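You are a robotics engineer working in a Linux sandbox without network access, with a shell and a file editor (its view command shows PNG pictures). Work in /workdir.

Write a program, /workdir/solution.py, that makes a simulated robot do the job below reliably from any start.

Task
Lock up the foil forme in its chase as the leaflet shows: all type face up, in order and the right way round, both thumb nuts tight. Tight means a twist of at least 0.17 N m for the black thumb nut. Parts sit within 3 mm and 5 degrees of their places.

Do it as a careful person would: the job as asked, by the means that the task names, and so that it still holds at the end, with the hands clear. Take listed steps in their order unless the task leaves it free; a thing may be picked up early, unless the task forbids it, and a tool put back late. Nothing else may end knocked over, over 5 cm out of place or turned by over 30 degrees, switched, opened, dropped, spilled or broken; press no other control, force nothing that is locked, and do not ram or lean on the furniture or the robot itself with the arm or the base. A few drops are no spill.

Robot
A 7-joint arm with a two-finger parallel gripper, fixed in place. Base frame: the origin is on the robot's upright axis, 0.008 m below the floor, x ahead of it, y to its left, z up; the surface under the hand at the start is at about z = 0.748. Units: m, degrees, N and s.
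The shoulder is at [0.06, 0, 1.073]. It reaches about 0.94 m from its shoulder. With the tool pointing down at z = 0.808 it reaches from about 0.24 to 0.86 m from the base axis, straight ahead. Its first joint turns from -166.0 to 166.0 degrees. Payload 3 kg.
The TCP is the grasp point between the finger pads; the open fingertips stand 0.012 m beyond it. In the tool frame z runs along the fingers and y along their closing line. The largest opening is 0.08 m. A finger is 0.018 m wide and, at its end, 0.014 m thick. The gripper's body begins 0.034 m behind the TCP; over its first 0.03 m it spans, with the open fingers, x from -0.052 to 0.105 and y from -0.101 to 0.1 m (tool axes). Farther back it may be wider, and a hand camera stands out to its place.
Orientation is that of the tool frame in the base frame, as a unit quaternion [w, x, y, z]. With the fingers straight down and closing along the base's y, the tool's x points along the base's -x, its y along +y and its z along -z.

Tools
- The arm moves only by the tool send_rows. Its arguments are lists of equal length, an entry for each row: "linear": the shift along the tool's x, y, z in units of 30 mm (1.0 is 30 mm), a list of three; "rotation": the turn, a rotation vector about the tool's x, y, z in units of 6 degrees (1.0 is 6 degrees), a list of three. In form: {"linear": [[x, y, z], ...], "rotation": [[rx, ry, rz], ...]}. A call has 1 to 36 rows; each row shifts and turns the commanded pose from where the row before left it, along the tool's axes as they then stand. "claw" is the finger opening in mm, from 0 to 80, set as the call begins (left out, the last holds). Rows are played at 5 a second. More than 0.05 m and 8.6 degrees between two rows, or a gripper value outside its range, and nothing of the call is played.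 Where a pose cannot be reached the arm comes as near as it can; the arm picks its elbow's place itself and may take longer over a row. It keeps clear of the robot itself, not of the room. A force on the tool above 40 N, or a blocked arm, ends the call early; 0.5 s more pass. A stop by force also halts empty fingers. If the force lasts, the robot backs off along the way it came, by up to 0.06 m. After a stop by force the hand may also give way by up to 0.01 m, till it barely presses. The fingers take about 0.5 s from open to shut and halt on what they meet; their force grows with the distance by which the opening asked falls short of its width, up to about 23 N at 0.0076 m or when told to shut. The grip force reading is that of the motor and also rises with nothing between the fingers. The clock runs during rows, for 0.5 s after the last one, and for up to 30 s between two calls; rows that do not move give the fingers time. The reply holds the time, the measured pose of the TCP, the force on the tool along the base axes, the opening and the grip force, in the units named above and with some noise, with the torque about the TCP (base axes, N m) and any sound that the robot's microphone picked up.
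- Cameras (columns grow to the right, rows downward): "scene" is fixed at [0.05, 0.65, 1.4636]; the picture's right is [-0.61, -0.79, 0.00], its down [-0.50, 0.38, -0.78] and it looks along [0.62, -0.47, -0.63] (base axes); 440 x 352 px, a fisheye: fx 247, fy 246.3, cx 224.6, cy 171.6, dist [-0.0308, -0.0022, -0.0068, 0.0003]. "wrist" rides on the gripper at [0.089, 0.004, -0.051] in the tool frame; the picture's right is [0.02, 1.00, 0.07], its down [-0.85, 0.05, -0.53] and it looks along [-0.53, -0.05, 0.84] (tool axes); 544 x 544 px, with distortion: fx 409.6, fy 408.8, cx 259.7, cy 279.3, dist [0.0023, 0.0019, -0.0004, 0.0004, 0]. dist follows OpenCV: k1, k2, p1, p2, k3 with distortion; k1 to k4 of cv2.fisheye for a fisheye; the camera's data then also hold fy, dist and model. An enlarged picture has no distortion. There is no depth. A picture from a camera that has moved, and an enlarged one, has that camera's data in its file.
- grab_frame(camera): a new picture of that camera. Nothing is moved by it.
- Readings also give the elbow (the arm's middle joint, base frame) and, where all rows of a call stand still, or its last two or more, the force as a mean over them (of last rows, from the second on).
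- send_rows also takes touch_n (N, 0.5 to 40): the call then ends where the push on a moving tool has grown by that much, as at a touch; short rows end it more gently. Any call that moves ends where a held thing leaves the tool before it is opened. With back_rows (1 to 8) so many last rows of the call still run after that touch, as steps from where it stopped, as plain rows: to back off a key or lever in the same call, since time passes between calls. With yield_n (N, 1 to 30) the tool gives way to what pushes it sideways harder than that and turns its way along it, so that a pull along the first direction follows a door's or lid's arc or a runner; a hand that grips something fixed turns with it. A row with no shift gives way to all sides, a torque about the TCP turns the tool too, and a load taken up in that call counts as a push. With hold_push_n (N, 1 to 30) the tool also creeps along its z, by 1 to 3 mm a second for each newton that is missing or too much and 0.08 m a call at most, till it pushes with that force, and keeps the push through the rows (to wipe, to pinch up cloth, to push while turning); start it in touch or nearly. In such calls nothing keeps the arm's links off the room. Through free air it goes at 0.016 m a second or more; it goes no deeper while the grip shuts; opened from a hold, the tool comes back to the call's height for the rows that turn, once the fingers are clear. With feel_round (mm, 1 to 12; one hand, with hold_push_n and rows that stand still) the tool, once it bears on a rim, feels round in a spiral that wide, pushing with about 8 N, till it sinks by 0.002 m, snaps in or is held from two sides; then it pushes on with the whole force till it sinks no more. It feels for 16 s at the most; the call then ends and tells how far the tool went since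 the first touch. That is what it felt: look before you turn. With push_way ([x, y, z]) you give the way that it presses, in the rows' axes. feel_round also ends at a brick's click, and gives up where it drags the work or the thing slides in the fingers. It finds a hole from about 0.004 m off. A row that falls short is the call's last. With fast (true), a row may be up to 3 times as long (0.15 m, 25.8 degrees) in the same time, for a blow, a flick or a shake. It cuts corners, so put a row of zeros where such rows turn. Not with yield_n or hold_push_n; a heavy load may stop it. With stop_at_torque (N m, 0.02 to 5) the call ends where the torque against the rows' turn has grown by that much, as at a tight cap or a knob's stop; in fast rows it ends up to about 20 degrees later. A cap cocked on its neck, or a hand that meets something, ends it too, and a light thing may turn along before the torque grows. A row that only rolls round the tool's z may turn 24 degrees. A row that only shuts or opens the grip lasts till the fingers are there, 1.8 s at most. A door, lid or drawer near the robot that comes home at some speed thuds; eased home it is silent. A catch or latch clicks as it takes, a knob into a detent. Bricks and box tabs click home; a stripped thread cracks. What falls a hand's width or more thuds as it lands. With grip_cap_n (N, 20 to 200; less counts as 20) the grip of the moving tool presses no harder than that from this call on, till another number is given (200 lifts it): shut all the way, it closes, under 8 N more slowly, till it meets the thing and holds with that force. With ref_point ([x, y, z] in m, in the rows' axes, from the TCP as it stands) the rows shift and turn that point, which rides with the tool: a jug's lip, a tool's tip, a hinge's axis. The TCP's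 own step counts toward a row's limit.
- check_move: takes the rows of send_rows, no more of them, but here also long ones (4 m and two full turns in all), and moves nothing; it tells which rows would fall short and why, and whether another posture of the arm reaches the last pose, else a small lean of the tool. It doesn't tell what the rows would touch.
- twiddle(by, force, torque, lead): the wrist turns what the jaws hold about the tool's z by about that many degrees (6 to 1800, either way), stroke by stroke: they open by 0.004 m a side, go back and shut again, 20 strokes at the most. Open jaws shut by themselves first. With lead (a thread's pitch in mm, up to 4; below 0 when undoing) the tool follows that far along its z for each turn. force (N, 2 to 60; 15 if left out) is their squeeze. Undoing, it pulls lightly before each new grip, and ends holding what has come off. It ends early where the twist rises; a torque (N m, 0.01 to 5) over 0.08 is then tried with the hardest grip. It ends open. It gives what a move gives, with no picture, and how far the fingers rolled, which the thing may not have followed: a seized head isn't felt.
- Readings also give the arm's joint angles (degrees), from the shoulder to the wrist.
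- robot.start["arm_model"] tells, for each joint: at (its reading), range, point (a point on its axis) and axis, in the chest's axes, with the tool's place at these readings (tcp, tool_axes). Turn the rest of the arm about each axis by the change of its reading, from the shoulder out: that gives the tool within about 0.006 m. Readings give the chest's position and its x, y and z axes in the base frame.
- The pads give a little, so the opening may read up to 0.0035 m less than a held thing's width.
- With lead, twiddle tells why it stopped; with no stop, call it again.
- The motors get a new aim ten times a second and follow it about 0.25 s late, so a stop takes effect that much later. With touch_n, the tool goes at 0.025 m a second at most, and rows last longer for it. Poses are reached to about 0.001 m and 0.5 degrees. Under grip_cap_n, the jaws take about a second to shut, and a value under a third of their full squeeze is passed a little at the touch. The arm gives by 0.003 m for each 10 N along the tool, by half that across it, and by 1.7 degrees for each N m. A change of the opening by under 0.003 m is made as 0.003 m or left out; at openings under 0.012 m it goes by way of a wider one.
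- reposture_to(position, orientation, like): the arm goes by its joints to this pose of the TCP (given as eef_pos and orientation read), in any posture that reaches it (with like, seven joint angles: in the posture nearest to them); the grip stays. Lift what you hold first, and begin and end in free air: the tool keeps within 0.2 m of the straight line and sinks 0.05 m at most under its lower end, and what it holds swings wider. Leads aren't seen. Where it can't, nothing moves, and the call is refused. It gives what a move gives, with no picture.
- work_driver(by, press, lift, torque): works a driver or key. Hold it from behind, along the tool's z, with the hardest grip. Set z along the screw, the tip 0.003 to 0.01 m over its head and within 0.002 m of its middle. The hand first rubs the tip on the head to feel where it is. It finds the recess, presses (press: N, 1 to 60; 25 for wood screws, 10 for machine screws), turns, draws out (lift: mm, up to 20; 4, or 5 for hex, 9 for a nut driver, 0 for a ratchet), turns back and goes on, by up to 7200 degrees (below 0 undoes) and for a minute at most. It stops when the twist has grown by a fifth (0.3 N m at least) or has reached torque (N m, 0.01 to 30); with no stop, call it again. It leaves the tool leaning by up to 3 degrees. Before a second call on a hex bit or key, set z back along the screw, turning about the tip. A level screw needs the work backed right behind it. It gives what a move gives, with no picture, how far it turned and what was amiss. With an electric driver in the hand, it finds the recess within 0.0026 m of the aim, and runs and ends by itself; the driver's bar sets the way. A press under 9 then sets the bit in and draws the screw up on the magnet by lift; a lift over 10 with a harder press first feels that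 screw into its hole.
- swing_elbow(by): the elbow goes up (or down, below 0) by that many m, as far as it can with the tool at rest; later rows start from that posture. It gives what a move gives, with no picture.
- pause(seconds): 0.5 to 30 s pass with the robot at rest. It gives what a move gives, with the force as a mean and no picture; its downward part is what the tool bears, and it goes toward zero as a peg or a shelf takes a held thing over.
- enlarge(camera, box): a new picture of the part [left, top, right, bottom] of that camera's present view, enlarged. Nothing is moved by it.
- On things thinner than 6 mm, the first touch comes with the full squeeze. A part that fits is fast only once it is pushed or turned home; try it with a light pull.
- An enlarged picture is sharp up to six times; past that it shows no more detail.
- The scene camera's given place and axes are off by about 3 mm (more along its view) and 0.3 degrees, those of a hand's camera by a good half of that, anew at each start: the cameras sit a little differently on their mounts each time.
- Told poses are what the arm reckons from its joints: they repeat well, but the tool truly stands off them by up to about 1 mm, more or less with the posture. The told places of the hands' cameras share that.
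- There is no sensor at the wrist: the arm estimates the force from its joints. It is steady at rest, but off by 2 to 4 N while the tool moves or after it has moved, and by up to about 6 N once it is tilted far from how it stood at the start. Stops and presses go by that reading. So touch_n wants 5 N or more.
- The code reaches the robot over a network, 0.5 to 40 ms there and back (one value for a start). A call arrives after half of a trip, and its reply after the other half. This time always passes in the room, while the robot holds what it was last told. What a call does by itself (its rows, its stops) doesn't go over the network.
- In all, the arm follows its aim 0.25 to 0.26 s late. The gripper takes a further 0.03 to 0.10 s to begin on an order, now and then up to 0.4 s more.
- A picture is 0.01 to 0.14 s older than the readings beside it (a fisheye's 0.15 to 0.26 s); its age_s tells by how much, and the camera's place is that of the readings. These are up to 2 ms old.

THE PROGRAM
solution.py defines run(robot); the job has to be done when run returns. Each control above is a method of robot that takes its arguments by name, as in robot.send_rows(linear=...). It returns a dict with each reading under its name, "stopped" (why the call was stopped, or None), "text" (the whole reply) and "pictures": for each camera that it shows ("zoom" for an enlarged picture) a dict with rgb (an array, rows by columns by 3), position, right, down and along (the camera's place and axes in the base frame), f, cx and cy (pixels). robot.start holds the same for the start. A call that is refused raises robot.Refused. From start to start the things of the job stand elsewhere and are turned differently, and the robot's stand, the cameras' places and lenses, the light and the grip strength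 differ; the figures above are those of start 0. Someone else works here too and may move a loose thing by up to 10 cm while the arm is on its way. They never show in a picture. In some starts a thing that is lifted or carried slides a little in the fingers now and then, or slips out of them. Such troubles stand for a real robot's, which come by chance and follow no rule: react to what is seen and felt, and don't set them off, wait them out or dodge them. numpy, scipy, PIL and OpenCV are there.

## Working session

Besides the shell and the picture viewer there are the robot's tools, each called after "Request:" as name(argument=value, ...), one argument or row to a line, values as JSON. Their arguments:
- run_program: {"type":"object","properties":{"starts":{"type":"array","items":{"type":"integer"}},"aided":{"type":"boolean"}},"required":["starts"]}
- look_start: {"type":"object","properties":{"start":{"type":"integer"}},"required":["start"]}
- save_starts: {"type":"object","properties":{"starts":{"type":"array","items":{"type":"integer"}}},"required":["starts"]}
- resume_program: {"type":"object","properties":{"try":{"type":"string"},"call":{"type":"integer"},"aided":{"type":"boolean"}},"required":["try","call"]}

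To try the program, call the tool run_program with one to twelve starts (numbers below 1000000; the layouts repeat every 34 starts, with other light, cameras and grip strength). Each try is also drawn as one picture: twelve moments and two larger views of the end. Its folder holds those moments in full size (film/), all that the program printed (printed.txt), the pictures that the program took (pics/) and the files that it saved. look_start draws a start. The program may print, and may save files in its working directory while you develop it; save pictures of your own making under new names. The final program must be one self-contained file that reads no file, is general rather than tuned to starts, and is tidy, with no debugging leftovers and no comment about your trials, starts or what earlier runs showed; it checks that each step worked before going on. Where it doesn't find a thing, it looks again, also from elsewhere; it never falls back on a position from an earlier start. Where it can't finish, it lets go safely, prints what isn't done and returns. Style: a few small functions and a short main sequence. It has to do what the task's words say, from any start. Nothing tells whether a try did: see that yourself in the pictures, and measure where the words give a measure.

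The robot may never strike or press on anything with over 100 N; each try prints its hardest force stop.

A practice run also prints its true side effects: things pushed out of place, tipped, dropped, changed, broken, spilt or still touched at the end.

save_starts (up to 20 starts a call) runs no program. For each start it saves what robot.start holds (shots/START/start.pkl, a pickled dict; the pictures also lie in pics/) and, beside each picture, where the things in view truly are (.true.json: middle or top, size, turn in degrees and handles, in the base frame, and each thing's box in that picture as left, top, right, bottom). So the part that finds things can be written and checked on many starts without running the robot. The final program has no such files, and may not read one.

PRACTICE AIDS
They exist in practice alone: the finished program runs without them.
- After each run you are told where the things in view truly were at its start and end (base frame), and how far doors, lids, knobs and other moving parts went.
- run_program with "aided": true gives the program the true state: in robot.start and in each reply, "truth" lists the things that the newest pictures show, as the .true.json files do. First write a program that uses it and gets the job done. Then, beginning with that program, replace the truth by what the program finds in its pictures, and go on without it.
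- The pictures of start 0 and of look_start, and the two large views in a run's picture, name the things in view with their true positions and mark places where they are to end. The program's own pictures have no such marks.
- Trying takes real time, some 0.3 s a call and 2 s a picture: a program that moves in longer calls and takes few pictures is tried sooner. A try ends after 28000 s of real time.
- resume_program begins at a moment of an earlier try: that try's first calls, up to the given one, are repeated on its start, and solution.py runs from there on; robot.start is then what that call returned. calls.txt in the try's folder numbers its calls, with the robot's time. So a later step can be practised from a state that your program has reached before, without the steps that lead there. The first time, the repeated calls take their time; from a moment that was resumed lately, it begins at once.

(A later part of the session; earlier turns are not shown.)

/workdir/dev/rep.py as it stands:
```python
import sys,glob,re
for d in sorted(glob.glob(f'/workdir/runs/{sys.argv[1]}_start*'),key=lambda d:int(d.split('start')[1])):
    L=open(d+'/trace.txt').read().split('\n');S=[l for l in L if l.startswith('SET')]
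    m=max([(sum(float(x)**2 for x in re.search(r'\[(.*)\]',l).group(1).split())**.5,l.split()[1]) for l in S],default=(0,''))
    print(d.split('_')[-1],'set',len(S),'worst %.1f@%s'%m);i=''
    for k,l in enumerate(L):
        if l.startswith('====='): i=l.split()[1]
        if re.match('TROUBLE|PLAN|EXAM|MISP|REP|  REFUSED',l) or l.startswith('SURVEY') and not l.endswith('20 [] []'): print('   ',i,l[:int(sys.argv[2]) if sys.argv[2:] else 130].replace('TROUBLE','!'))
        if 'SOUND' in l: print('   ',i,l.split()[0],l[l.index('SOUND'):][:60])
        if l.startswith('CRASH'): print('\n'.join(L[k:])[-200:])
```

Request:
run_program(
  starts=[0,1,2,3,5,6,7,8],
  aided=true,
)

```text
start 0: the program ran to its end; ended at 2195 s after 1150 calls; force stops 0; side effects: none; picture: runs/026_start0/film.png
truly, at the start (base frame, m): steel chase middle [0.563, 0.357, 0.761], turned -51.0 degrees; red head furniture middle [0.762, -0.006, 0.754], turned -69.0 degrees; beech reglet middle [0.795, 0.272, 0.754], turned -33.0 degrees; green furniture middle [0.221, 0.766, 0.754], turned 96.0 degrees; green furniture middle [0.522, 0.61, 0.754], turned 104.0 degrees; brass rule middle [0.428, 0.738, 0.759], turned -111.0 degrees; brass rule middle [0.499, 0.178, 0.759], turned -55.0 degrees; peace character type middle [0.277, 0.485, 0.759], turned -17.0 degrees; level character type middle [0.742, 0.191, 0.759], turned 62.0 degrees; enter character type middle [0.658, 0.187, 0.759], turned 59.0 degrees; exit character type middle [0.298, 0.573, 0.759], turned 110.0 degrees; flower ornament middle [0.357, 0.622, 0.759], turned 134.0 degrees; figure seven type middle [0.899, 0.131, 0.759], turned 159.0 degrees; figure two type middle [0.707, 0.429, 0.759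], turned 149.0 degrees; figure nought type middle [0.378, 0.443, 0.759], turned -56.0 degrees; figure two type middle [0.578, 0.138, 0.759], turned 143.0 degrees
truly, at the end (base frame, m): steel chase middle [0.563, 0.357, 0.761], turned -51.0 degrees; red head furniture middle [0.762, -0.006, 0.754], turned -69.0 degrees; beech reglet middle [0.795, 0.272, 0.754], turned -33.0 degrees; green furniture middle [0.221, 0.766, 0.754], turned 96.0 degrees; green furniture middle [0.522, 0.61, 0.754], turned 104.0 degrees; brass rule middle [0.428, 0.738, 0.759], turned -111.0 degrees; brass rule middle [0.195, 0.092, 0.052], turned -80.0 degrees; peace character type middle [0.277, 0.485, 0.759], turned -17.0 degrees; level character type middle [0.742, 0.191, 0.759], turned 62.0 degrees; enter character type middle [0.658, 0.187, 0.759], turned 59.0 degrees; exit character type middle [0.298, 0.573, 0.759], turned 110.0 degrees; flower ornament middle [0.357, 0.622, 0.759], turned 134.0 degrees; figure two type middle [0.707, 0.429, 0.759], turned 149.0 degrees; figure nought type middle [0.378, 0.443, 0.759], turned -56.0 degrees; figure two type middle [0.604, 0.111, 0.759], turned -126.0 degrees; flower ornament middle [0.459, 0.596, 0.759], turned 157.0 degrees

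start 1: the program ran to its end; ended at 1202 s after 639 calls; force stops 0; side effects: none; picture: runs/026_start1/film.png
truly, at the start (base frame, m): steel chase middle [0.491, 0.403, 0.754], turned 57.0 degrees; red head furniture middle [0.081, 0.671, 0.747], turned 26.0 degrees; beech reglet middle [0.69, -0.039, 0.747], turned -136.0 degrees; green furniture middle [0.425, 0.636, 0.747], turned 124.0 degrees; green furniture middle [0.766, 0.274, 0.747], turned -50.0 degrees; brass rule middle [0.257, 0.665, 0.753], turned 135.0 degrees; brass rule middle [0.684, 0.223, 0.753], turned -56.0 degrees; peace character type middle [0.19, 0.431, 0.753], turned -22.0 degrees; level character type middle [0.171, 0.59, 0.753], turned 164.0 degrees; enter character type middle [0.592, 0.135, 0.753], turned 139.0 degrees; exit character type middle [0.282, 0.486, 0.753], turned -50.0 degrees; flower ornament middle [0.539, 0.012, 0.753], turned -158.0 degrees; figure seven type middle [0.548, 0.188, 0.753], turned 141.0 degrees; figure two type middle [0.276, 0.555, 0.753], turned 79.0 degrees; figure nought type middle [0.575, 0.04, 0.753], turned -135.0 degrees; flower ornament middle [0.487, 0.128, 0.753], turned -85.0 degrees
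truly, at the end (base frame, m): steel chase middle [0.491, 0.403, 0.754], turned 57.0 degrees; red head furniture middle [0.067, 0.663, 0.747], turned 103.0 degrees; beech reglet middle [0.69, -0.039, 0.747], turned -136.0 degrees; green furniture middle [0.377, 0.624, 0.747], turned 123.0 degrees; green furniture middle [0.766, 0.274, 0.747], turned -50.0 degrees; brass rule middle [0.257, 0.665, 0.753], turned 135.0 degrees; brass rule middle [0.684, 0.223, 0.753], turned -56.0 degrees; peace character type middle [0.19, 0.431, 0.753], turned -22.0 degrees; level character type middle [0.171, 0.59, 0.753], turned 164.0 degrees; enter character type middle [0.592, 0.135, 0.753], turned 139.0 degrees; exit character type middle [0.31, 0.47, 0.753], turned 61.0 degrees; flower ornament middle [0.539, 0.012, 0.753], turned -158.0 degrees; figure seven type middle [0.548, 0.188, 0.753], turned 141.0 degrees; figure two type middle [0.276, 0.555, 0.753], turned 79.0 degrees; figure nought type middle [0.575, 0.04, 0.753], turned -135.0 degrees; flower ornament middle [0.487, 0.128, 0.753], turned -85.0 degrees

start 2: the program ran to its end; ended at 2653 s after 1374 calls; force stops 0; side effects: none; picture: runs/026_start2/film.png
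truly, at the start (base frame, m): steel chase middle [0.585, 0.116, 0.76], turned -81.0 degrees; red head furniture middle [0.673, -0.25, 0.753], turned -55.0 degrees; beech reglet middle [0.542, -0.377, 0.753], turned -79.0 degrees; green furniture middle [0.666, 0.646, 0.753], turned 134.0 degrees; green furniture middle [0.515, 0.631, 0.753], turned 2.0 degrees; brass rule middle [0.681, 0.304, 0.759], turned -175.0 degrees; brass rule middle [0.463, -0.08, 0.759], turned 152.0 degrees; peace character type middle [0.703, 0.454, 0.759], turned -33.0 degrees; level character type middle [0.545, -0.172, 0.759], turned -52.0 degrees; enter character type middle [0.424, 0.354, 0.759], turned -56.0 degrees; exit character type middle [0.665, -0.111, 0.759], turned 30.0 degrees; flower ornament middle [0.42, 0.18, 0.759], turned -166.0 degrees; figure seven type middle [0.602, 0.459, 0.759], turned -125.0 degrees; figure two type middle [0.427, -0.344, 0.759], turned 94.0 degrees; figure nought type middle [0.477, -0.146, 0.759], turned 16.0 degrees; figure two type middle [0.533, 0.373, 0.759], turned 152.0 degrees
truly, at the end (base frame, m): steel chase middle [0.585, 0.116, 0.76], turned -81.0 degrees; red head furniture middle [0.673, -0.25, 0.753], turned -55.0 degrees; beech reglet middle [0.542, -0.377, 0.753], turned -79.0 degrees; green furniture middle [0.666, 0.646, 0.753], turned 134.0 degrees; green furniture middle [0.515, 0.631, 0.753], turned 2.0 degrees; brass rule middle [0.63, 0.272, 0.765], turned -88.0 degrees; brass rule middle [0.463, -0.08, 0.759], turned 152.0 degrees; peace character type middle [0.703, 0.454, 0.759], turned -33.0 degrees; level character type middle [0.545, -0.172, 0.759], turned -52.0 degrees; enter character type middle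 [0.424, 0.354, 0.759], turned -56.0 degrees; exit character type middle [0.665, -0.111, 0.759], turned 30.0 degrees; flower ornament middle [0.42, 0.18, 0.759], turned -166.0 degrees; figure seven type middle [0.602, 0.459, 0.759], turned -125.0 degrees; figure two type middle [0.427, -0.344, 0.759], turned 94.0 degrees; figure nought type middle [0.477, -0.146, 0.759], turned 16.0 degrees; figure two type middle [0.504, 0.415, 0.759], turned 136.0 degrees

start 3: the program ran to its end; ended at 483 s after 168 calls; force stops 0; side effects: none; picture: runs/026_start3/film.png
truly, at the start (base frame, m): steel chase middle [0.597, 0.232, 0.756], turned -65.0 degrees; red head furniture middle [0.597, 0.584, 0.749], turned 69.0 degrees; beech reglet middle [0.406, 0.693, 0.749], turned 164.0 degrees; green furniture middle [0.788, -0.097, 0.749], turned -71.0 degrees; green furniture middle [0.685, -0.254, 0.749], turned -10.0 degrees; brass rule middle [0.534, 0.435, 0.755], turned -55.0 degrees; brass rule middle [0.517, -0.111, 0.755], turned -170.0 degrees; peace character type middle [0.453, 0.518, 0.755], turned -61.0 degrees; level character type middle [0.635, -0.101, 0.755], turned 170.0 degrees; enter character type middle [0.575, -0.275, 0.755], turned 144.0 degrees; exit character type middle [0.709, -0.124, 0.755], turned -86.0 degrees; flower ornament middle [0.627, -0.037, 0.755], turned -168.0 degrees; figure seven type middle [0.458, 0.332, 0.755], turned 59.0 degrees; figure two type middle [0.589, -0.155, 0.755], turned -23.0 degrees; figure nought type middle [0.456, 0.403, 0.755], turned -89.0 degrees; figure two type middle [0.314, 0.511, 0.755], turned 115.0 degrees
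truly, at the end (base frame, m): steel chase middle [0.597, 0.232, 0.756], turned -66.0 degrees; beech reglet middle [0.406, 0.693, 0.749], turned 164.0 degrees; green furniture middle [0.788, -0.097, 0.749], turned -71.0 degrees; green furniture middle [0.685, -0.254, 0.749], turned -10.0 degrees; brass rule middle [0.534, 0.435, 0.755], turned -55.0 degrees; brass rule middle [0.517, -0.111, 0.755], turned -170.0 degrees; peace character type middle [0.453, 0.518, 0.755], turned -61.0 degrees; level character type middle [0.635, -0.101, 0.755], turned 170.0 degrees; enter character type middle [0.575, -0.275, 0.755], turned 144.0 degrees; exit character type middle [0.709, -0.124, 0.755], turned -86.0 degrees; flower ornament middle [0.627, -0.037, 0.755], turned -168.0 degrees; figure seven type middle [0.458, 0.332, 0.755], turned 59.0 degrees; figure two type middle [0.589, -0.155, 0.755], turned -23.0 degrees; figure nought type middle [0.456, 0.403, 0.755], turned -89.0 degrees; flower ornament middle [0.375, 0.451, 0.755], turned -88.0 degrees; wedge quoin middle [0.39, 0.269, 0.749], turned 120.0 degrees

start 5: the program ran to its end; ended at 1071 s after 555 calls; force stops 0; side effects: none; picture: runs/026_start5/film.png
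truly, at the start (base frame, m): steel chase middle [0.408, 0.523, 0.752], turned -124.0 degrees; red head furniture middle [0.031, 0.722, 0.745], turned -37.0 degrees; beech reglet middle [0.635, 0.467, 0.745], turned -49.0 degrees; green furniture middle [-0.034, 0.642, 0.745], turned 175.0 degrees; green furniture middle [0.728, 0.19, 0.745], turned -134.0 degrees; brass rule middle [0.224, 0.779, 0.751], turned 119.0 degrees; brass rule middle [0.591, 0.066, 0.751], turned -44.0 degrees; peace character type middle [0.618, 0.215, 0.751], turned -163.0 degrees; level character type middle [0.691, 0.234, 0.751], turned -57.0 degrees; enter character type middle [0.476, 0.2, 0.751], turned 8.0 degrees; exit character type middle [0.216, 0.443, 0.751], turned 164.0 degrees; flower ornament middle [0.759, 0.324, 0.751], turned -115.0 degrees; figure seven type middle [0.173, 0.666, 0.751], turned 68.0 degrees; figure two type middle [0.214, 0.594, 0.751], turned 44.0 degrees; figure nought type middle [0.107, 0.608, 0.751], turned -131.0 degrees; figure two type middle [0.544, 0.31, 0.751], turned 3.0 degrees
truly, at the end (base frame, m): steel chase middle [0.408, 0.523, 0.752], turned -124.0 degrees; red head furniture middle [0.031, 0.722, 0.745], turned -37.0 degrees; beech reglet middle [0.635, 0.467, 0.745], turned -49.0 degrees; green furniture middle [0.485, 0.367, 0.745], turned -117.0 degrees; green furniture middle [0.728, 0.19, 0.745], turned -134.0 degrees; brass rule middle [0.224, 0.779, 0.751], turned 119.0 degrees; brass rule middle [0.591, 0.066, 0.751], turned -44.0 degrees; peace character type middle [0.618, 0.215, 0.751], turned -163.0 degrees; level character type middle [0.691, 0.234, 0.751], turned -57.0 degrees; enter character type middle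 [0.476, 0.2, 0.751], turned 8.0 degrees; exit character type middle [0.216, 0.443, 0.751], turned 164.0 degrees; flower ornament middle [0.759, 0.324, 0.751], turned -115.0 degrees; figure seven type middle [0.173, 0.666, 0.751], turned 68.0 degrees; figure two type middle [0.214, 0.594, 0.751], turned 44.0 degrees; figure nought type middle [0.132, 0.62, 0.751], turned -39.0 degrees; figure two type middle [0.544, 0.31, 0.751], turned 3.0 degrees

start 6: the program ran to its end; ended at 518 s after 168 calls; force stops 0; side effects: none; picture: runs/026_start6/film.png
truly, at the start (base frame, m): steel chase middle [0.522, 0.367, 0.746], turned -48.0 degrees; red head furniture middle [0.868, 0.073, 0.739], turned 133.0 degrees; beech reglet middle [0.275, 0.782, 0.739], turned -117.0 degrees; green furniture middle [0.523, 0.6, 0.739], turned 29.0 degrees; green furniture middle [0.643, -0.039, 0.739], turned -145.0 degrees; brass rule middle [0.365, 0.677, 0.745], turned -52.0 degrees; brass rule middle [0.647, 0.44, 0.745], turned 122.0 degrees; peace character type middle [0.647, 0.192, 0.745], turned 119.0 degrees; level character type middle [0.189, 0.615, 0.745], turned -171.0 degrees; enter character type middle [0.262, 0.617, 0.745], turned 151.0 degrees; exit character type middle [0.34, 0.572, 0.745], turned -138.0 degrees; flower ornament middle [0.238, 0.461, 0.745], turned -104.0 degrees; figure seven type middle [0.587, 0.21, 0.745], turned -124.0 degrees; figure two type middle [0.337, 0.503, 0.745], turned -172.0 degrees; figure nought type middle [0.606, 0.034, 0.745], turned -163.0 degrees; figure two type middle [0.595, 0.11, 0.745], turned 24.0 degrees
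truly, at the end (base frame, m): steel chase middle [0.522, 0.368, 0.746], turned -48.0 degrees; beech reglet middle [0.275, 0.782, 0.739], turned -117.0 degrees; green furniture middle [0.523, 0.6, 0.739], turned 29.0 degrees; brass rule middle [0.365, 0.677, 0.745], turned -52.0 degrees; brass rule middle [0.647, 0.44, 0.745], turned 122.0 degrees; level character type middle [0.189, 0.615, 0.745], turned -171.0 degrees; enter character type middle [0.262, 0.617, 0.745], turned 151.0 degrees; exit character type middle [0.34, 0.572, 0.745], turned -138.0 degrees; flower ornament middle [0.238, 0.461, 0.745], turned -104.0 degrees; figure two type middle [0.337, 0.503, 0.745], turned -172.0 degrees; flower ornament middle [0.539, 0.113, 0.745], turned 176.0 degrees; wedge quoin middle [0.449, 0.34, 0.747], turned 133.0 degrees; wedge quoin middle [0.418, 0.227, 0.739], turned -157.0 degrees; black thumb nut middle [0.297, 0.398, 0.738], turned 151.0 degrees; black thumb nut middle [0.449, 0.339, 0.758], turned 47.0 degrees

start 7: the program ran to its end; ended at 730 s after 384 calls; force stops 0; side effects: none; picture: runs/026_start7/film.png
truly, at the start (base frame, m): steel chase middle [0.393, 0.407, 0.754], turned -60.0 degrees; red head furniture middle [0.752, 0.17, 0.747], turned -70.0 degrees; beech reglet middle [0.596, -0.053, 0.747], turned -22.0 degrees; green furniture middle [0.483, 0.542, 0.747], turned -70.0 degrees; green furniture middle [0.374, 0.724, 0.747], turned 132.0 degrees; brass rule middle [0.29, 0.671, 0.753], turned 122.0 degrees; brass rule middle [0.608, 0.114, 0.753], turned 114.0 degrees; peace character type middle [0.551, 0.308, 0.753], turned 11.0 degrees; level character type middle [0.519, 0.231, 0.753],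 turned -144.0 degrees; enter character type middle [0.462, 0.071, 0.753], turned 96.0 degrees; exit character type middle [0.227, 0.613, 0.753], turned -72.0 degrees; flower ornament middle [0.248, 0.549, 0.753], turned 78.0 degrees; figure two type middle [0.673, 0.312, 0.753], turned -129.0 degrees; figure nought type middle [0.423, 0.132, 0.753], turned -16.0 degrees; figure two type middle [0.142, 0.474, 0.753], turned 107.0 degrees; flower ornament middle [0.244, 0.496, 0.753], turned 161.0 degrees
truly, at the end (base frame, m): steel chase middle [0.393, 0.407, 0.754], turned -60.0 degrees; red head furniture middle [0.752, 0.17, 0.747], turned -70.0 degrees; beech reglet middle [0.367, 0.583, 0.747], turned -140.0 degrees; green furniture middle [0.483, 0.542, 0.747], turned -70.0 degrees; green furniture middle [0.374, 0.724, 0.747], turned 132.0 degrees; brass rule middle [0.242, 0.676, 0.753], turned -179.0 degrees; brass rule middle [0.608, 0.114, 0.753], turned 114.0 degrees; peace character type middle [0.445, 0.252, 0.753], turned -143.0 degrees; level character type middle [0.519, 0.231, 0.753], turned -144.0 degrees; exit character type middle [0.227, 0.613, 0.753], turned -72.0 degrees; flower ornament middle [0.248, 0.549, 0.753], turned 78.0 degrees; figure two type middle [0.673, 0.312, 0.753], turned -129.0 degrees; figure two type middle [0.142, 0.474, 0.753], turned 107.0 degrees; flower ornament middle [0.244, 0.496, 0.753], turned 161.0 degrees; wedge quoin middle [0.108, 0.509, 0.747], turned 42.0 degrees; wedge quoin middle [0.266, 0.325, 0.747], turned -64.0 degrees

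start 8: the program ran to its end; ended at 707 s after 377 calls; force stops 0; side effects: none; picture: runs/026_start8/film.png
truly, at the start (base frame, m): steel chase middle [0.584, 0.452, 0.758], turned 23.0 degrees; red head furniture middle [0.862, 0.213, 0.751], turned -38.0 degrees; beech reglet middle [0.201, 0.768, 0.751], turned -105.0 degrees; green furniture middle [0.511, 0.649, 0.751], turned 128.0 degrees; green furniture middle [0.697, 0.112, 0.751], turned 102.0 degrees; brass rule middle [0.374, 0.648, 0.757], turned -32.0 degrees; brass rule middle [0.813, -0.013, 0.757], turned 86.0 degrees; peace character type middle [0.189, 0.627, 0.757], turned -59.0 degrees; level character type middle [0.669, 0.265, 0.757], turned 112.0 degrees; enter character type middle [0.734, 0.347, 0.757], turned 14.0 degrees; exit character type middle [0.277, 0.584, 0.757], turned 132.0 degrees; flower ornament middle [0.261, 0.453, 0.757], turned -21.0 degrees; figure seven type middle [0.772, 0.199, 0.757], turned -142.0 degrees; figure two type middle [0.553, 0.212, 0.757], turned 151.0 degrees; figure nought type middle [0.345, 0.448, 0.757], turned 124.0 degrees; figure two type middle [0.311, 0.478, 0.757], turned -158.0 degrees
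truly, at the end (base frame, m): steel chase middle [0.584, 0.452, 0.758], turned 23.0 degrees; red head furniture middle [0.862, 0.213, 0.751], turned -38.0 degrees; beech reglet middle [0.201, 0.768, 0.751], turned -105.0 degrees; green furniture middle [0.511, 0.649, 0.751], turned 128.0 degrees; green furniture middle [0.738, 0.062, 0.751], turned 46.0 degrees; brass rule middle [0.374, 0.648, 0.757], turned -32.0 degrees; brass rule middle [0.813, -0.013, 0.757], turned 86.0 degrees; peace character type middle [0.189, 0.627, 0.757], turned -59.0 degrees; level character type middle [0.669, 0.265, 0.757], turned 112.0 degrees; enter character type middle [0.734, 0.347, 0.757], turned 14.0 degrees; exit character type middle [0.277, 0.584, 0.757], turned 132.0 degrees; flower ornament middle [0.261, 0.453, 0.757], turned -21.0 degrees; figure seven type middle [0.514, 0.254, 0.757], turned 130.0 degrees; figure two type middle [0.553, 0.212, 0.757], turned 151.0 degrees; figure nought type middle [0.345, 0.448, 0.757], turned 124.0 degrees; figure two type middle [0.311, 0.478, 0.757], turned -158.0 degrees
```

```bash
cd /workdir; python dev/rep.py 026 125 | sed 's/; the commanded pose.*//; s/array//g; s/  */ /g'
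```

```text
start0 set 0 worst 0.0@
 REP DROP rule 0 45
 SURVEY 80 19 ['rule'] []
 EXAM 105 rule 1.09 face [ 0 -1 0] lean 7 z 0 moved 45 chase 55 [(90, ([-0.26, -0.39, -0.28]))]
 PLAN lifts rule tilts 0 0
 EXAM 140 rule 1.10 face [ 0 -1 0] lean 0 z 0 moved 2 chase 66 [(90, ([ 0.37, 0.61, -0.37]))]
 PLAN turnings rule tilts 24 -66
 EXAM 176 rule 1.00 face [0 1 0] lean 0 z 0 moved 71 chase 74 [(90, ([-1.29, -0.62, -0.37]))]
 PLAN turnings rule tilts -18 72
 EXAM 211 rule 1.02 face [ 0 -1 0] lean 6 z -0 moved 68 chase 76 [(90, ([-1.32, 0.02, -0.47]))]
 PLAN lifts rule tilts -0 -0
 EXAM 248 rule 1.04 face [ 0 -1 0] lean 0 z 0 moved 2 chase 67 [(90, ([-1.16, -1. , -0.37]))]
 PLAN turnings rule tilts 36 -54
 ! 255 carry_over/put_down/travel/go row 22: the held thing left the tool
 SURVEY 323 19 ['rule'] []
 EXAM 350 rule 1.05 face [ 0 -1 0] lean 5 z 0 moved 83 chase 32 [(90, ([-0.44, 0.11, -0.2 ]))]
 PLAN lifts rule tilts -0 -0
 EXAM 386 rule 1.10 face [0 1 0] lean 0 z 0 moved 2 chase 52 [(90, ([ 0.43, 0.26, -0.37]))]
 PLAN turnings rule tilts -24 66
 EXAM 423 rule 1.04 face [ 0 -1 0] lean 6 z 1 moved 80 chase 54 [(90, ([-1.04, -0.25, 0.14]))]
 PLAN lifts rule tilts -0 -0
 EXAM 458 rule 1.07 face [ 0 -1 0] lean 0 z 0 moved 2 chase 44 [(90, ([-1.06, -0.78, -0.37]))]
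 PLAN turnings rule tilts 36 -54
 EXAM 494 rule 1.00 face [ 0 -1 0] lean 0 z 0 moved 67 chase 42 [(90, ([-0.75, -0.98, -0.37]))]
 PLAN turnings rule tilts 36 -54
 ! 501 carry_over/put_down/travel/go row 19: the held thing left the tool
 SURVEY 569 19 ['rule'] []
 EXAM 595 rule 1.00 face [ 0 -1 0] lean 7 z 1 moved 78 chase 60 [(90, ([-1.01, -0.49, 0.67]))]
 PLAN lifts rule tilts -0 -0
 EXAM 630 rule 1.03 face [ 0 -1 0] lean 0 z 0 moved 1 chase 60 [(90, ([-1.06, -0.34, -0.37]))]
 PLAN turnings rule tilts 36 -54
 EXAM 665 rule 1.01 face [ 0 -1 0] lean 7 z 1 moved 69 chase 62 [(90, ([-0.87, -0.98, 1.04]))]
 PLAN turnings rule tilts 41 -48
 EXAM 700 rule 0.98 face [0 1 0] lean 7 z 1 moved 76 chase 76 [(90, ([-1.27, -0.98, 0.99]))]
 PLAN turnings rule tilts 41 -48
 ! 706 carry_over/put_down/travel/go row 3: the held thing left the tool
 SURVEY 774 19 ['rule'] []
 EXAM 798 rule 1.08 face [0 1 0] lean 0 z 0 moved 4 chase 74 [(90, ([-1.39, -0.22, -0.37]))]
 EXAM 823 quoin 0.89 face [0 0 1] lean 0 z 0 moved 1 chase 179 []
 PLAN turnings rule tilts -24 66
 EXAM 859 rule 1.00 face [ 0 -1 0] lean 0 z 0 moved 71 chase 70 [(90, ([-2.3 , 0.05, -0.37]))]
 PLAN turnings rule tilts 30 -60
 EXAM 894 rule 0.97 face [ 0 -1 0] lean 9 z 6 moved 63 chase 87 [(90, ([-1.4 , -0.79, 0.91]))]
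 PLAN turnings rule tilts -31 54
 EXAM 929 rule 1.01 face [0 1 0] lean 7 z -0 moved 71 chase 69 [(90, ([-1.44, 0.09, -0.72]))]
 PLAN lifts rule tilts -0 -0
 EXAM 965 rule 1.07 face [0 1 0] lean 0 z 0 moved 2 chase 68 [(90, ([-0.51, -0.62, -0.37]))]
 PLAN turnings rule tilts -18 72
 EXAM 1000 rule 1.01 face [0 1 0] lean 0 z 0 moved 68 chase 82 [(90, ([-1.63, -0.27, -0.37]))]
 PLAN turnings rule tilts -24 66
 EXAM 1035 rule 1.04 face [0 1 0] lean 0 z 0 moved 69 chase 98 [(90, ([-2.14, -0.68, -0.37]))]
 PLAN turnings rule tilts -24 66
 1044 SOUND thud
 EXAM 1058 rule None []
 ! 1058 retry/rc/recover/tidy_up the rule is not to be found
 SURVEY 1125 19 ['rule'] []
 EXAM 1138 rule None []
 EXAM 1150 rule None []
 ! 1150 retry/rc/recover/tidy_up the rule is not to be found
 REP GAVE UP
start1 set 0 worst 0.0@
 REP DROP red 0 50
 EXAM 80 red 1.15 face [0 0 1] lean 0 z 0 moved 0 chase 396 [(0, ([-0.04, -0.29, -0.11]))]
 REP DROP exit 50 0
 EXAM 169 exit 0.96 face [0 0 1] lean 0 z 0 moved 1 chase 86 [(0, ([ 0.34, -0.21, -1.46]))]
 REP DROP quoin 0 0
 SURVEY 228 20 [] [('quoin', ([-102.23, -51.58, 8. ]))]
 EXAM 252 quoin 0.87 face [0 0 1] lean 2 z 18 moved 11 chase -9 []
 PLAN lifts quoin tilts 1 -0
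 ! 258 carry_over/put_down/travel/go row 5: the held thing left the tool
 EXAM 323 quoin 0.79 face [ 0 0 -1] lean 17 z -0 moved 2 chase 26 []
 PLAN turnings quoin tilts -13 48
 EXAM 363 quoin 0.80 face [ 0 0 -1] lean 0 z 0 moved 13 chase 64 []
 PLAN turnings quoin tilts -18 72
 EXAM 390 quoin None []
 ! 390 retry/rc/recover/tidy_up the quoin is not to be found
 SURVEY 457 19 ['quoin'] []
 EXAM 469 quoin None []
 EXAM 481 quoin None []
 ! 481 retry/rc/recover/tidy_up the quoin is not to be found
 EXAM 553 quoin 0.68 face [ 0 -1 0] lean 17 z 10 moved 112 chase 139 []
 PLAN lifts green tilts -0 -0
 ! 564 retry/rc/recover/tidy_up the quoin can't be stood face up
 EXAM 628 quoin None []
 EXAM 636 quoin None []
 REP DONE
start2 set 0 worst 0.0@
 ! 9 <module>/drop/pick the fingers missed the flower
 REP DROP rule 0 30
 SURVEY 135 19 ['rule'] []
 EXAM 159 rule 1.08 face [0 1 0] lean 5 z 14 moved 21 chase -50 [(92, ([ 0.38, 0.83, -0.51]))]
 PLAN turnings rule tilts 29 -66
 ! 165 carry_over/put_down/travel/go row 3: the held thing left the tool
 SURVEY 233 19 ['rule'] []
 EXAM 257 rule 1.10 face [ 0 -1 0] lean 5 z 14 moved 7 chase -53 [(92, ([0.69, 1.83, 0.93]))]
 PLAN turnings rule tilts 29 -66
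 EXAM 292 rule 1.05 face [0 1 0] lean 10 z 11 moved 56 chase 21 [(89, ([ 0.09, 0.71, -2.13]))]
 PLAN turnings rule tilts -26 54
 EXAM 328 rule 1.04 face [ 0 -1 0] lean 10 z 12 moved 59 chase 27 [(89, ([-0.13, 0.61, -0.77]))]
 PLAN turnings rule tilts 28 -72
 EXAM 363 rule 1.06 face [0 1 0] lean 9 z 10 moved 58 chase 35 [(89, ([ 0.78, 0.82, -1.65]))]
 PLAN turnings rule tilts -33 48
 EXAM 398 rule 1.06 face [0 1 0] lean 11 z 12 moved 63 chase 18 [(89, ([ 0.85, 0.59, -1.24]))]
 PLAN turnings rule tilts -31 48
 EXAM 436 rule 1.00 face [ 0 -1 0] lean 0 z 0 moved 86 chase 95 [(90, ([0.57, 0.81, 0.73]))]
 PLAN turnings rule tilts 36 -54
 EXAM 475 rule 1.05 face [0 1 0] lean 0 z 0 moved 82 chase 155 [(90, ([2.7 , 1.56, 0.73]))]
 PLAN turnings rule tilts 42 -48
 EXAM 512 rule 1.01 face [ 0 -1 0] lean 0 z 0 moved 86 chase 120 [(90, ([0.19, 0.53, 0.73]))]
 PLAN turnings rule tilts -24 66
 EXAM 549 rule 0.84 face [0 1 0] lean 0 z 0 moved 70 chase 112 [(90, ([1.82, 1.44, 0.73]))]
 ! 549 retry/rc/recover/tidy_up the rule can't be stood face up
 ! 618 examine/circle/travel/go the arm fell short of its aim
 SURVEY 685 19 ['rule'] []
 EXAM 709 rule 1.14 face [0 1 0] lean 0 z 0 moved 2 chase 112 [(90, ([-0.42, 1.09, 0.73]))]
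 PLAN turnings rule tilts -24 66
 EXAM 747 rule 1.05 face [ 0 -1 0] lean 0 z 0 moved 71 chase 142 [(90, ([-0.11, 1.61, 0.73]))]
 PLAN turnings rule tilts -18 72
 EXAM 783 rule 1.08 face [0 1 0] lean 0 z 0 moved 78 chase 173 [(90, ([1.57, 1.86, 0.73]))]
 PLAN turnings rule tilts -18 72
 EXAM 818 rule 1.02 face [ 0 -1 0] lean 0 z 0 moved 70 chase 201 [(90, ([1.42, 2.17, 0.73]))]
 PLAN turnings rule tilts -24 66
 EXAM 854 rule 1.07 face [ 0 -1 0] lean 0 z 0 moved 73 chase 209 [(90, ([2.25, 2.75, 0.73]))]
 PLAN turnings rule tilts -24 66
 EXAM 889 rule 1.06 face [0 1 0] lean 0 z 0 moved 72 chase 201 [(90, ([1.77, 2.24, 0.73]))]
 PLAN turnings rule tilts 42 -48
 EXAM 926 rule 1.04 face [0 1 0] lean 0 z 0 moved 78 chase 153 [(90, ([1.33, 1.78, 0.73]))]
 PLAN turnings rule tilts 36 -54
 EXAM 960 rule 1.01 face [0 1 0] lean 0 z 0 moved 98 chase 91 [(90, ([1.2 , 0.53, 0.73]))]
 PLAN turnings rule tilts 24 -66
 EXAM 995 rule 1.03 face [0 1 0] lean 8 z 8 moved 65 chase 51 [(90, ([ 1.66, 1.1 , -0.91]))]
 ! 995 retry/rc/recover/tidy_up the rule can't be stood face up
 SURVEY 1063 19 ['rule'] []
 EXAM 1087 rule 1.12 face [0 1 0] lean 8 z 10 moved 1 chase 51 [(90, ([1.23, 0.85, 0.44]))]
 PLAN turnings rule tilts 44 -54
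 EXAM 1122 rule 1.04 face [ 0 -1 0] lean 8 z 9 moved 59 chase 49 [(90, ([ 2.5 , 1.3 , -1.45]))]
 PLAN turnings rule tilts 44 -54
 EXAM 1158 rule 1.03 face [0 1 0] lean 1 z 16 moved 67 chase -3 [(90, ([ 2.21, 1.59, -1.08]))]
 PLAN turnings rule tilts 42 -48
 EXAM 1194 rule 1.05 face [0 1 0] lean 9 z 10 moved 57 chase 42 [(90, ([ 1.85, 0.68, -0.34]))]
 PLAN turnings rule tilts 44 -54
 EXAM 1230 rule 1.05 face [0 1 0] lean 9 z 11 moved 57 chase 30 [(90, ([ 2.18, 1.32, -1.72]))]
 PLAN turnings rule tilts 45 -54
 EXAM 1266 rule 1.03 face [ 0 -1 0] lean 12 z 15 moved 62 chase 5 [(91, ([ 1.99, 1.31, -1.63]))]
 PLAN turnings rule tilts -30 48
 EXAM 1302 rule 1.04 face [0 1 0] lean 10 z 10 moved 57 chase 36 [(91, ([ 2.22, 0.69, -1.75]))]
 PLAN turnings rule tilts 45 -54
 EXAM 1339 rule 1.05 face [0 1 0] lean 10 z 11 moved 57 chase 28 [(90, ([ 2.15, 1.09, -1.79]))]
 PLAN turnings rule tilts 45 -54
 EXAM 1374 rule 1.07 face [0 1 0] lean 9 z 11 moved 56 chase 32 [(91, ([ 2.19, 1.39, -0.6 ]))]
 ! 1374 retry/rc/recover/tidy_up the rule can't be stood face up
 REP GAVE UP
start3 set 0 worst 0.0@
 REP free 0.15 False 42
 REP free 0.15 True 4
 REP free 0.2 False 42
 REP free 0.2 False 42
 REP free 0.2 False 42
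 REP free 0.25 True 40
 REP free 0.25 False 42
 REP tw free 0.15 None 60.0 1 60
 REP tw free 0.2 None 60.0 1 60
 REP tw free 0.2 None 60.0 1 60
 REP seated at 117
 REP seated 0.2 True 3
 REP seated 0.2 True 5
 REP seated 0.25 True 6
 REP seated 0.25 True 4
 REP seated 0.3 True 8
 REP seated 0.3 False 42
 REP seated 0.35 False 41
 REP seated 0.35 False 42
 REP seated 0.4 False 41
 REP seated 0.5 False 42
 REP tw seated 0.17 the twist at the wrist rose to the torque asked for 2.0 2 6
 REP tw seated 0.2 None 60.0 3 63
 REP tw seated 0.25 None 60.0 1 60
 REP tw seated 0.3 None 60.0 1 60
 REP tw seated 0.4 None 60.0 1 60
start5 set 0 worst 0.0@
 REP DROP nought 50 0
 SURVEY 70 19 ['nought'] []
 EXAM 94 nought 1.06 face [ 0 -1 0] lean 0 z 0 moved 12 chase 196 [(90, ([-1.64, -1.19, -0.02]))]
 PLAN turnings nought tilts -18 47
 ! 99 tidy_up/carry_over/pick/go row 6: the held thing left the tool
 SURVEY 158 19 ['nought'] []
 EXAM 182 nought 1.08 face [ 0 0 -1] lean 0 z 0 moved 30 chase 179 [(180, ([-0.77, -0.15, -1.37]))]
 PLAN turnings nought tilts 36 -30
 EXAM 218 nought 1.05 face [ 0 -1 0] lean 0 z 0 moved 3 chase 174 [(90, ([-0.23, 0.15, -0.02]))]
 PLAN turnings nought tilts -24 41
 EXAM 253 nought 0.98 face [0 0 1] lean 0 z 0 moved 2 chase 181 [(0, ([-0.14, -1.34, -1.37]))]
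 REP DROP green 0 50
 EXAM 330 green 1.11 face [0 1 0] lean 0 z 0 moved 6 chase 30 [(90, ([-0.73, 0.01, -0.02]))]
 PLAN turnings green tilts 30 -60
 EXAM 366 green 0.97 face [ 0 -1 0] lean 0 z 0 moved 1 chase 49 [(90, ([-1.42, -0.13, -0.02]))]
 PLAN lifts green tilts -0 -0
 EXAM 402 green 0.95 face [ 0 -1 0] lean 0 z 0 moved 2 chase 50 [(90, ([-0.07, 0.17, -0.02]))]
 PLAN lifts green tilts 0 0
 EXAM 437 green 0.97 face [ 0 -1 0] lean 0 z 0 moved 1 chase 49 [(90, ([-1.14, -0.01, -0.02]))]
 PLAN turnings green tilts 72 -12
 EXAM 473 green 1.13 face [0 0 1] lean 0 z 0 moved 2 chase 49 [(0, ([-0.37, -0.79, -0.02]))]
 REP DROP quoin 0 50
 EXAM 552 quoin 0.94 face [0 0 1] lean 0 z 0 moved 0 chase 96 []
 REP DONE
start6 set 0 worst 0.0@
 REP free 0.15 True 33
 REP free 0.15 False 42
 REP free 0.2 False 42
 REP free 0.2 False 41
 REP free 0.2 False 42
 REP free 0.25 False 42
 REP free 0.25 False 42
 REP tw free 0.15 None 60.0 1 60
 REP tw free 0.2 None 60.0 1 60
 REP tw free 0.2 None 60.0 1 60
 REP seated at 117
 REP seated 0.2 True 8
 REP seated 0.2 True 12
 REP seated 0.25 False 42
 REP seated 0.25 True 11
 REP seated 0.3 True 40
 REP seated 0.3 False 42
 REP seated 0.35 False 41
 REP seated 0.35 False 41
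 REP seated 0.4 False 42
 REP seated 0.5 False 42
 REP tw seated 0.17 the twist at the wrist rose to the torque asked for 2.0 2 12
 REP tw seated 0.2 the twist at the wrist rose to the torque asked for 2.0 2 13
 REP tw seated 0.25 None 60.0 3 71
 REP tw seated 0.3 None 60.0 1 60
 REP tw seated 0.4 None 60.0 1 60
start7 set 0 worst 0.0@
 REP DROP peace 50 0
 SURVEY 52 20 [] [('peace', ([ 43.21, -61.09, 8. ]))]
 EXAM 77 peace 0.98 face [0 0 1] lean 18 z 13 moved 6 chase -37 [(18, ([ 0.37, 0.07, -0.28]))]
 PLAN lifts peace tilts -0 -0
 EXAM 119 peace 0.96 face [0 0 1] lean 0 z 0 moved 1 chase 47 [(0, ([ 0.77, 0.22, -0.01]))]
 REP DROP reglet 0 0
 SURVEY 178 20 [] [('reglet', ([-104.04, -46.02, 8. ]))]
 EXAM 190 reglet 1.08 face [0 0 1] lean 1 z 18 moved 10 chase -10 [(0, ([0.82, 0.63, 1.26]))]
 PLAN lifts reglet tilts 1 -0
 EXAM 215 reglet 1.08 face [0 0 1] lean 0 z 0 moved 0 chase 51 [(0, ([0.11, 0.88, 1.34]))]
 REP DROP rule 0 45
 SURVEY 286 19 ['rule'] []
 EXAM 310 rule 1.07 face [ 0 -1 0] lean 0 z 0 moved 14 chase 166 [(90, ([-0.51, -0.17, 1.34]))]
 PLAN turnings rule tilts 18 -72
 EXAM 345 rule 1.01 face [ 0 -1 0] lean 0 z 0 moved 0 chase 206 [(90, ([0.66, 0.12, 1.34]))]
 PLAN turnings rule tilts -30 54
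 EXAM 380 rule 0.98 face [0 0 1] lean 0 z 0 moved 3 chase 194 [(0, ([ 0.69, 0.56, -0.01]))]
 REP DONE
start8 set 0 worst 0.0@
 REP DROP quoin 50 0
 SURVEY 53 20 [] [('quoin', ([-73.46, 46.21, 8. ]))]
 EXAM 78 quoin 0.88 face [0 0 1] lean 10 z 13 moved 5 chase -38 []
 PLAN lifts quoin tilts -9 0
 EXAM 115 quoin 0.88 face [0 0 1] lean 0 z 0 moved 1 chase 37 []
 REP DROP seven 50 0
 SURVEY 195 19 ['seven'] []
 EXAM 219 seven 1.05 face [ 0 0 -1] lean 0 z 0 moved 60 chase 55 [(180, ([ 0.58, -0.5 , -0.85]))]
 PLAN turnings seven tilts -24 42
 EXAM 255 seven 1.05 face [ 0 -1 0] lean 0 z 0 moved 4 chase 55 [(90, ([ 0.47, -0.83, 0.5 ]))]
 PLAN turnings seven tilts -18 47
 EXAM 290 seven 0.97 face [0 0 1] lean 0 z 0 moved 3 chase 53 [(0, ([-0.06, -0.71, -0.85]))]
 REP DROP green 0 50
 EXAM 374 green 1.08 face [0 0 1] lean 0 z 0 moved 0 chase 317 [(180, ([ 0.39, -0.06, 0.5 ]))]
 REP DONE
```

```bash
cd /workdir && wc -l src/*.py dev/*.py && ls
```

```text
    84 src/a1_head.py
   148 src/a2_things.py
   149 src/b1_view.py
   149 src/b2_find.py
    58 src/b3_room.py
   135 src/b4_fallen.py
   169 src/c_arm.py
   113 src/d_survey.py
   197 src/e_bench.py
   300 src/f_handle.py
   262 src/g_job.py
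    48 dev/base.py
    23 dev/cal.py
    29 dev/collect.py
     9 dev/collect2.py
    17 dev/det.py
    12 dev/det2.py
    13 dev/ed.py
    24 dev/geo.py
    53 dev/lib.py
    45 dev/meas.py
    24 dev/meas2.py
    15 dev/mont.py
    30 dev/obs.py
    10 dev/rep.py
    67 dev/sim.py
    22 dev/sim2.py
     4 dev/split.py
    14 dev/stats.py
    76 dev/trace.py
     8 dev/tw.py
    52 dev/x1.py
  2359 total
bak
dev
pics
runs
shots
solution.py
src
start0
v
```

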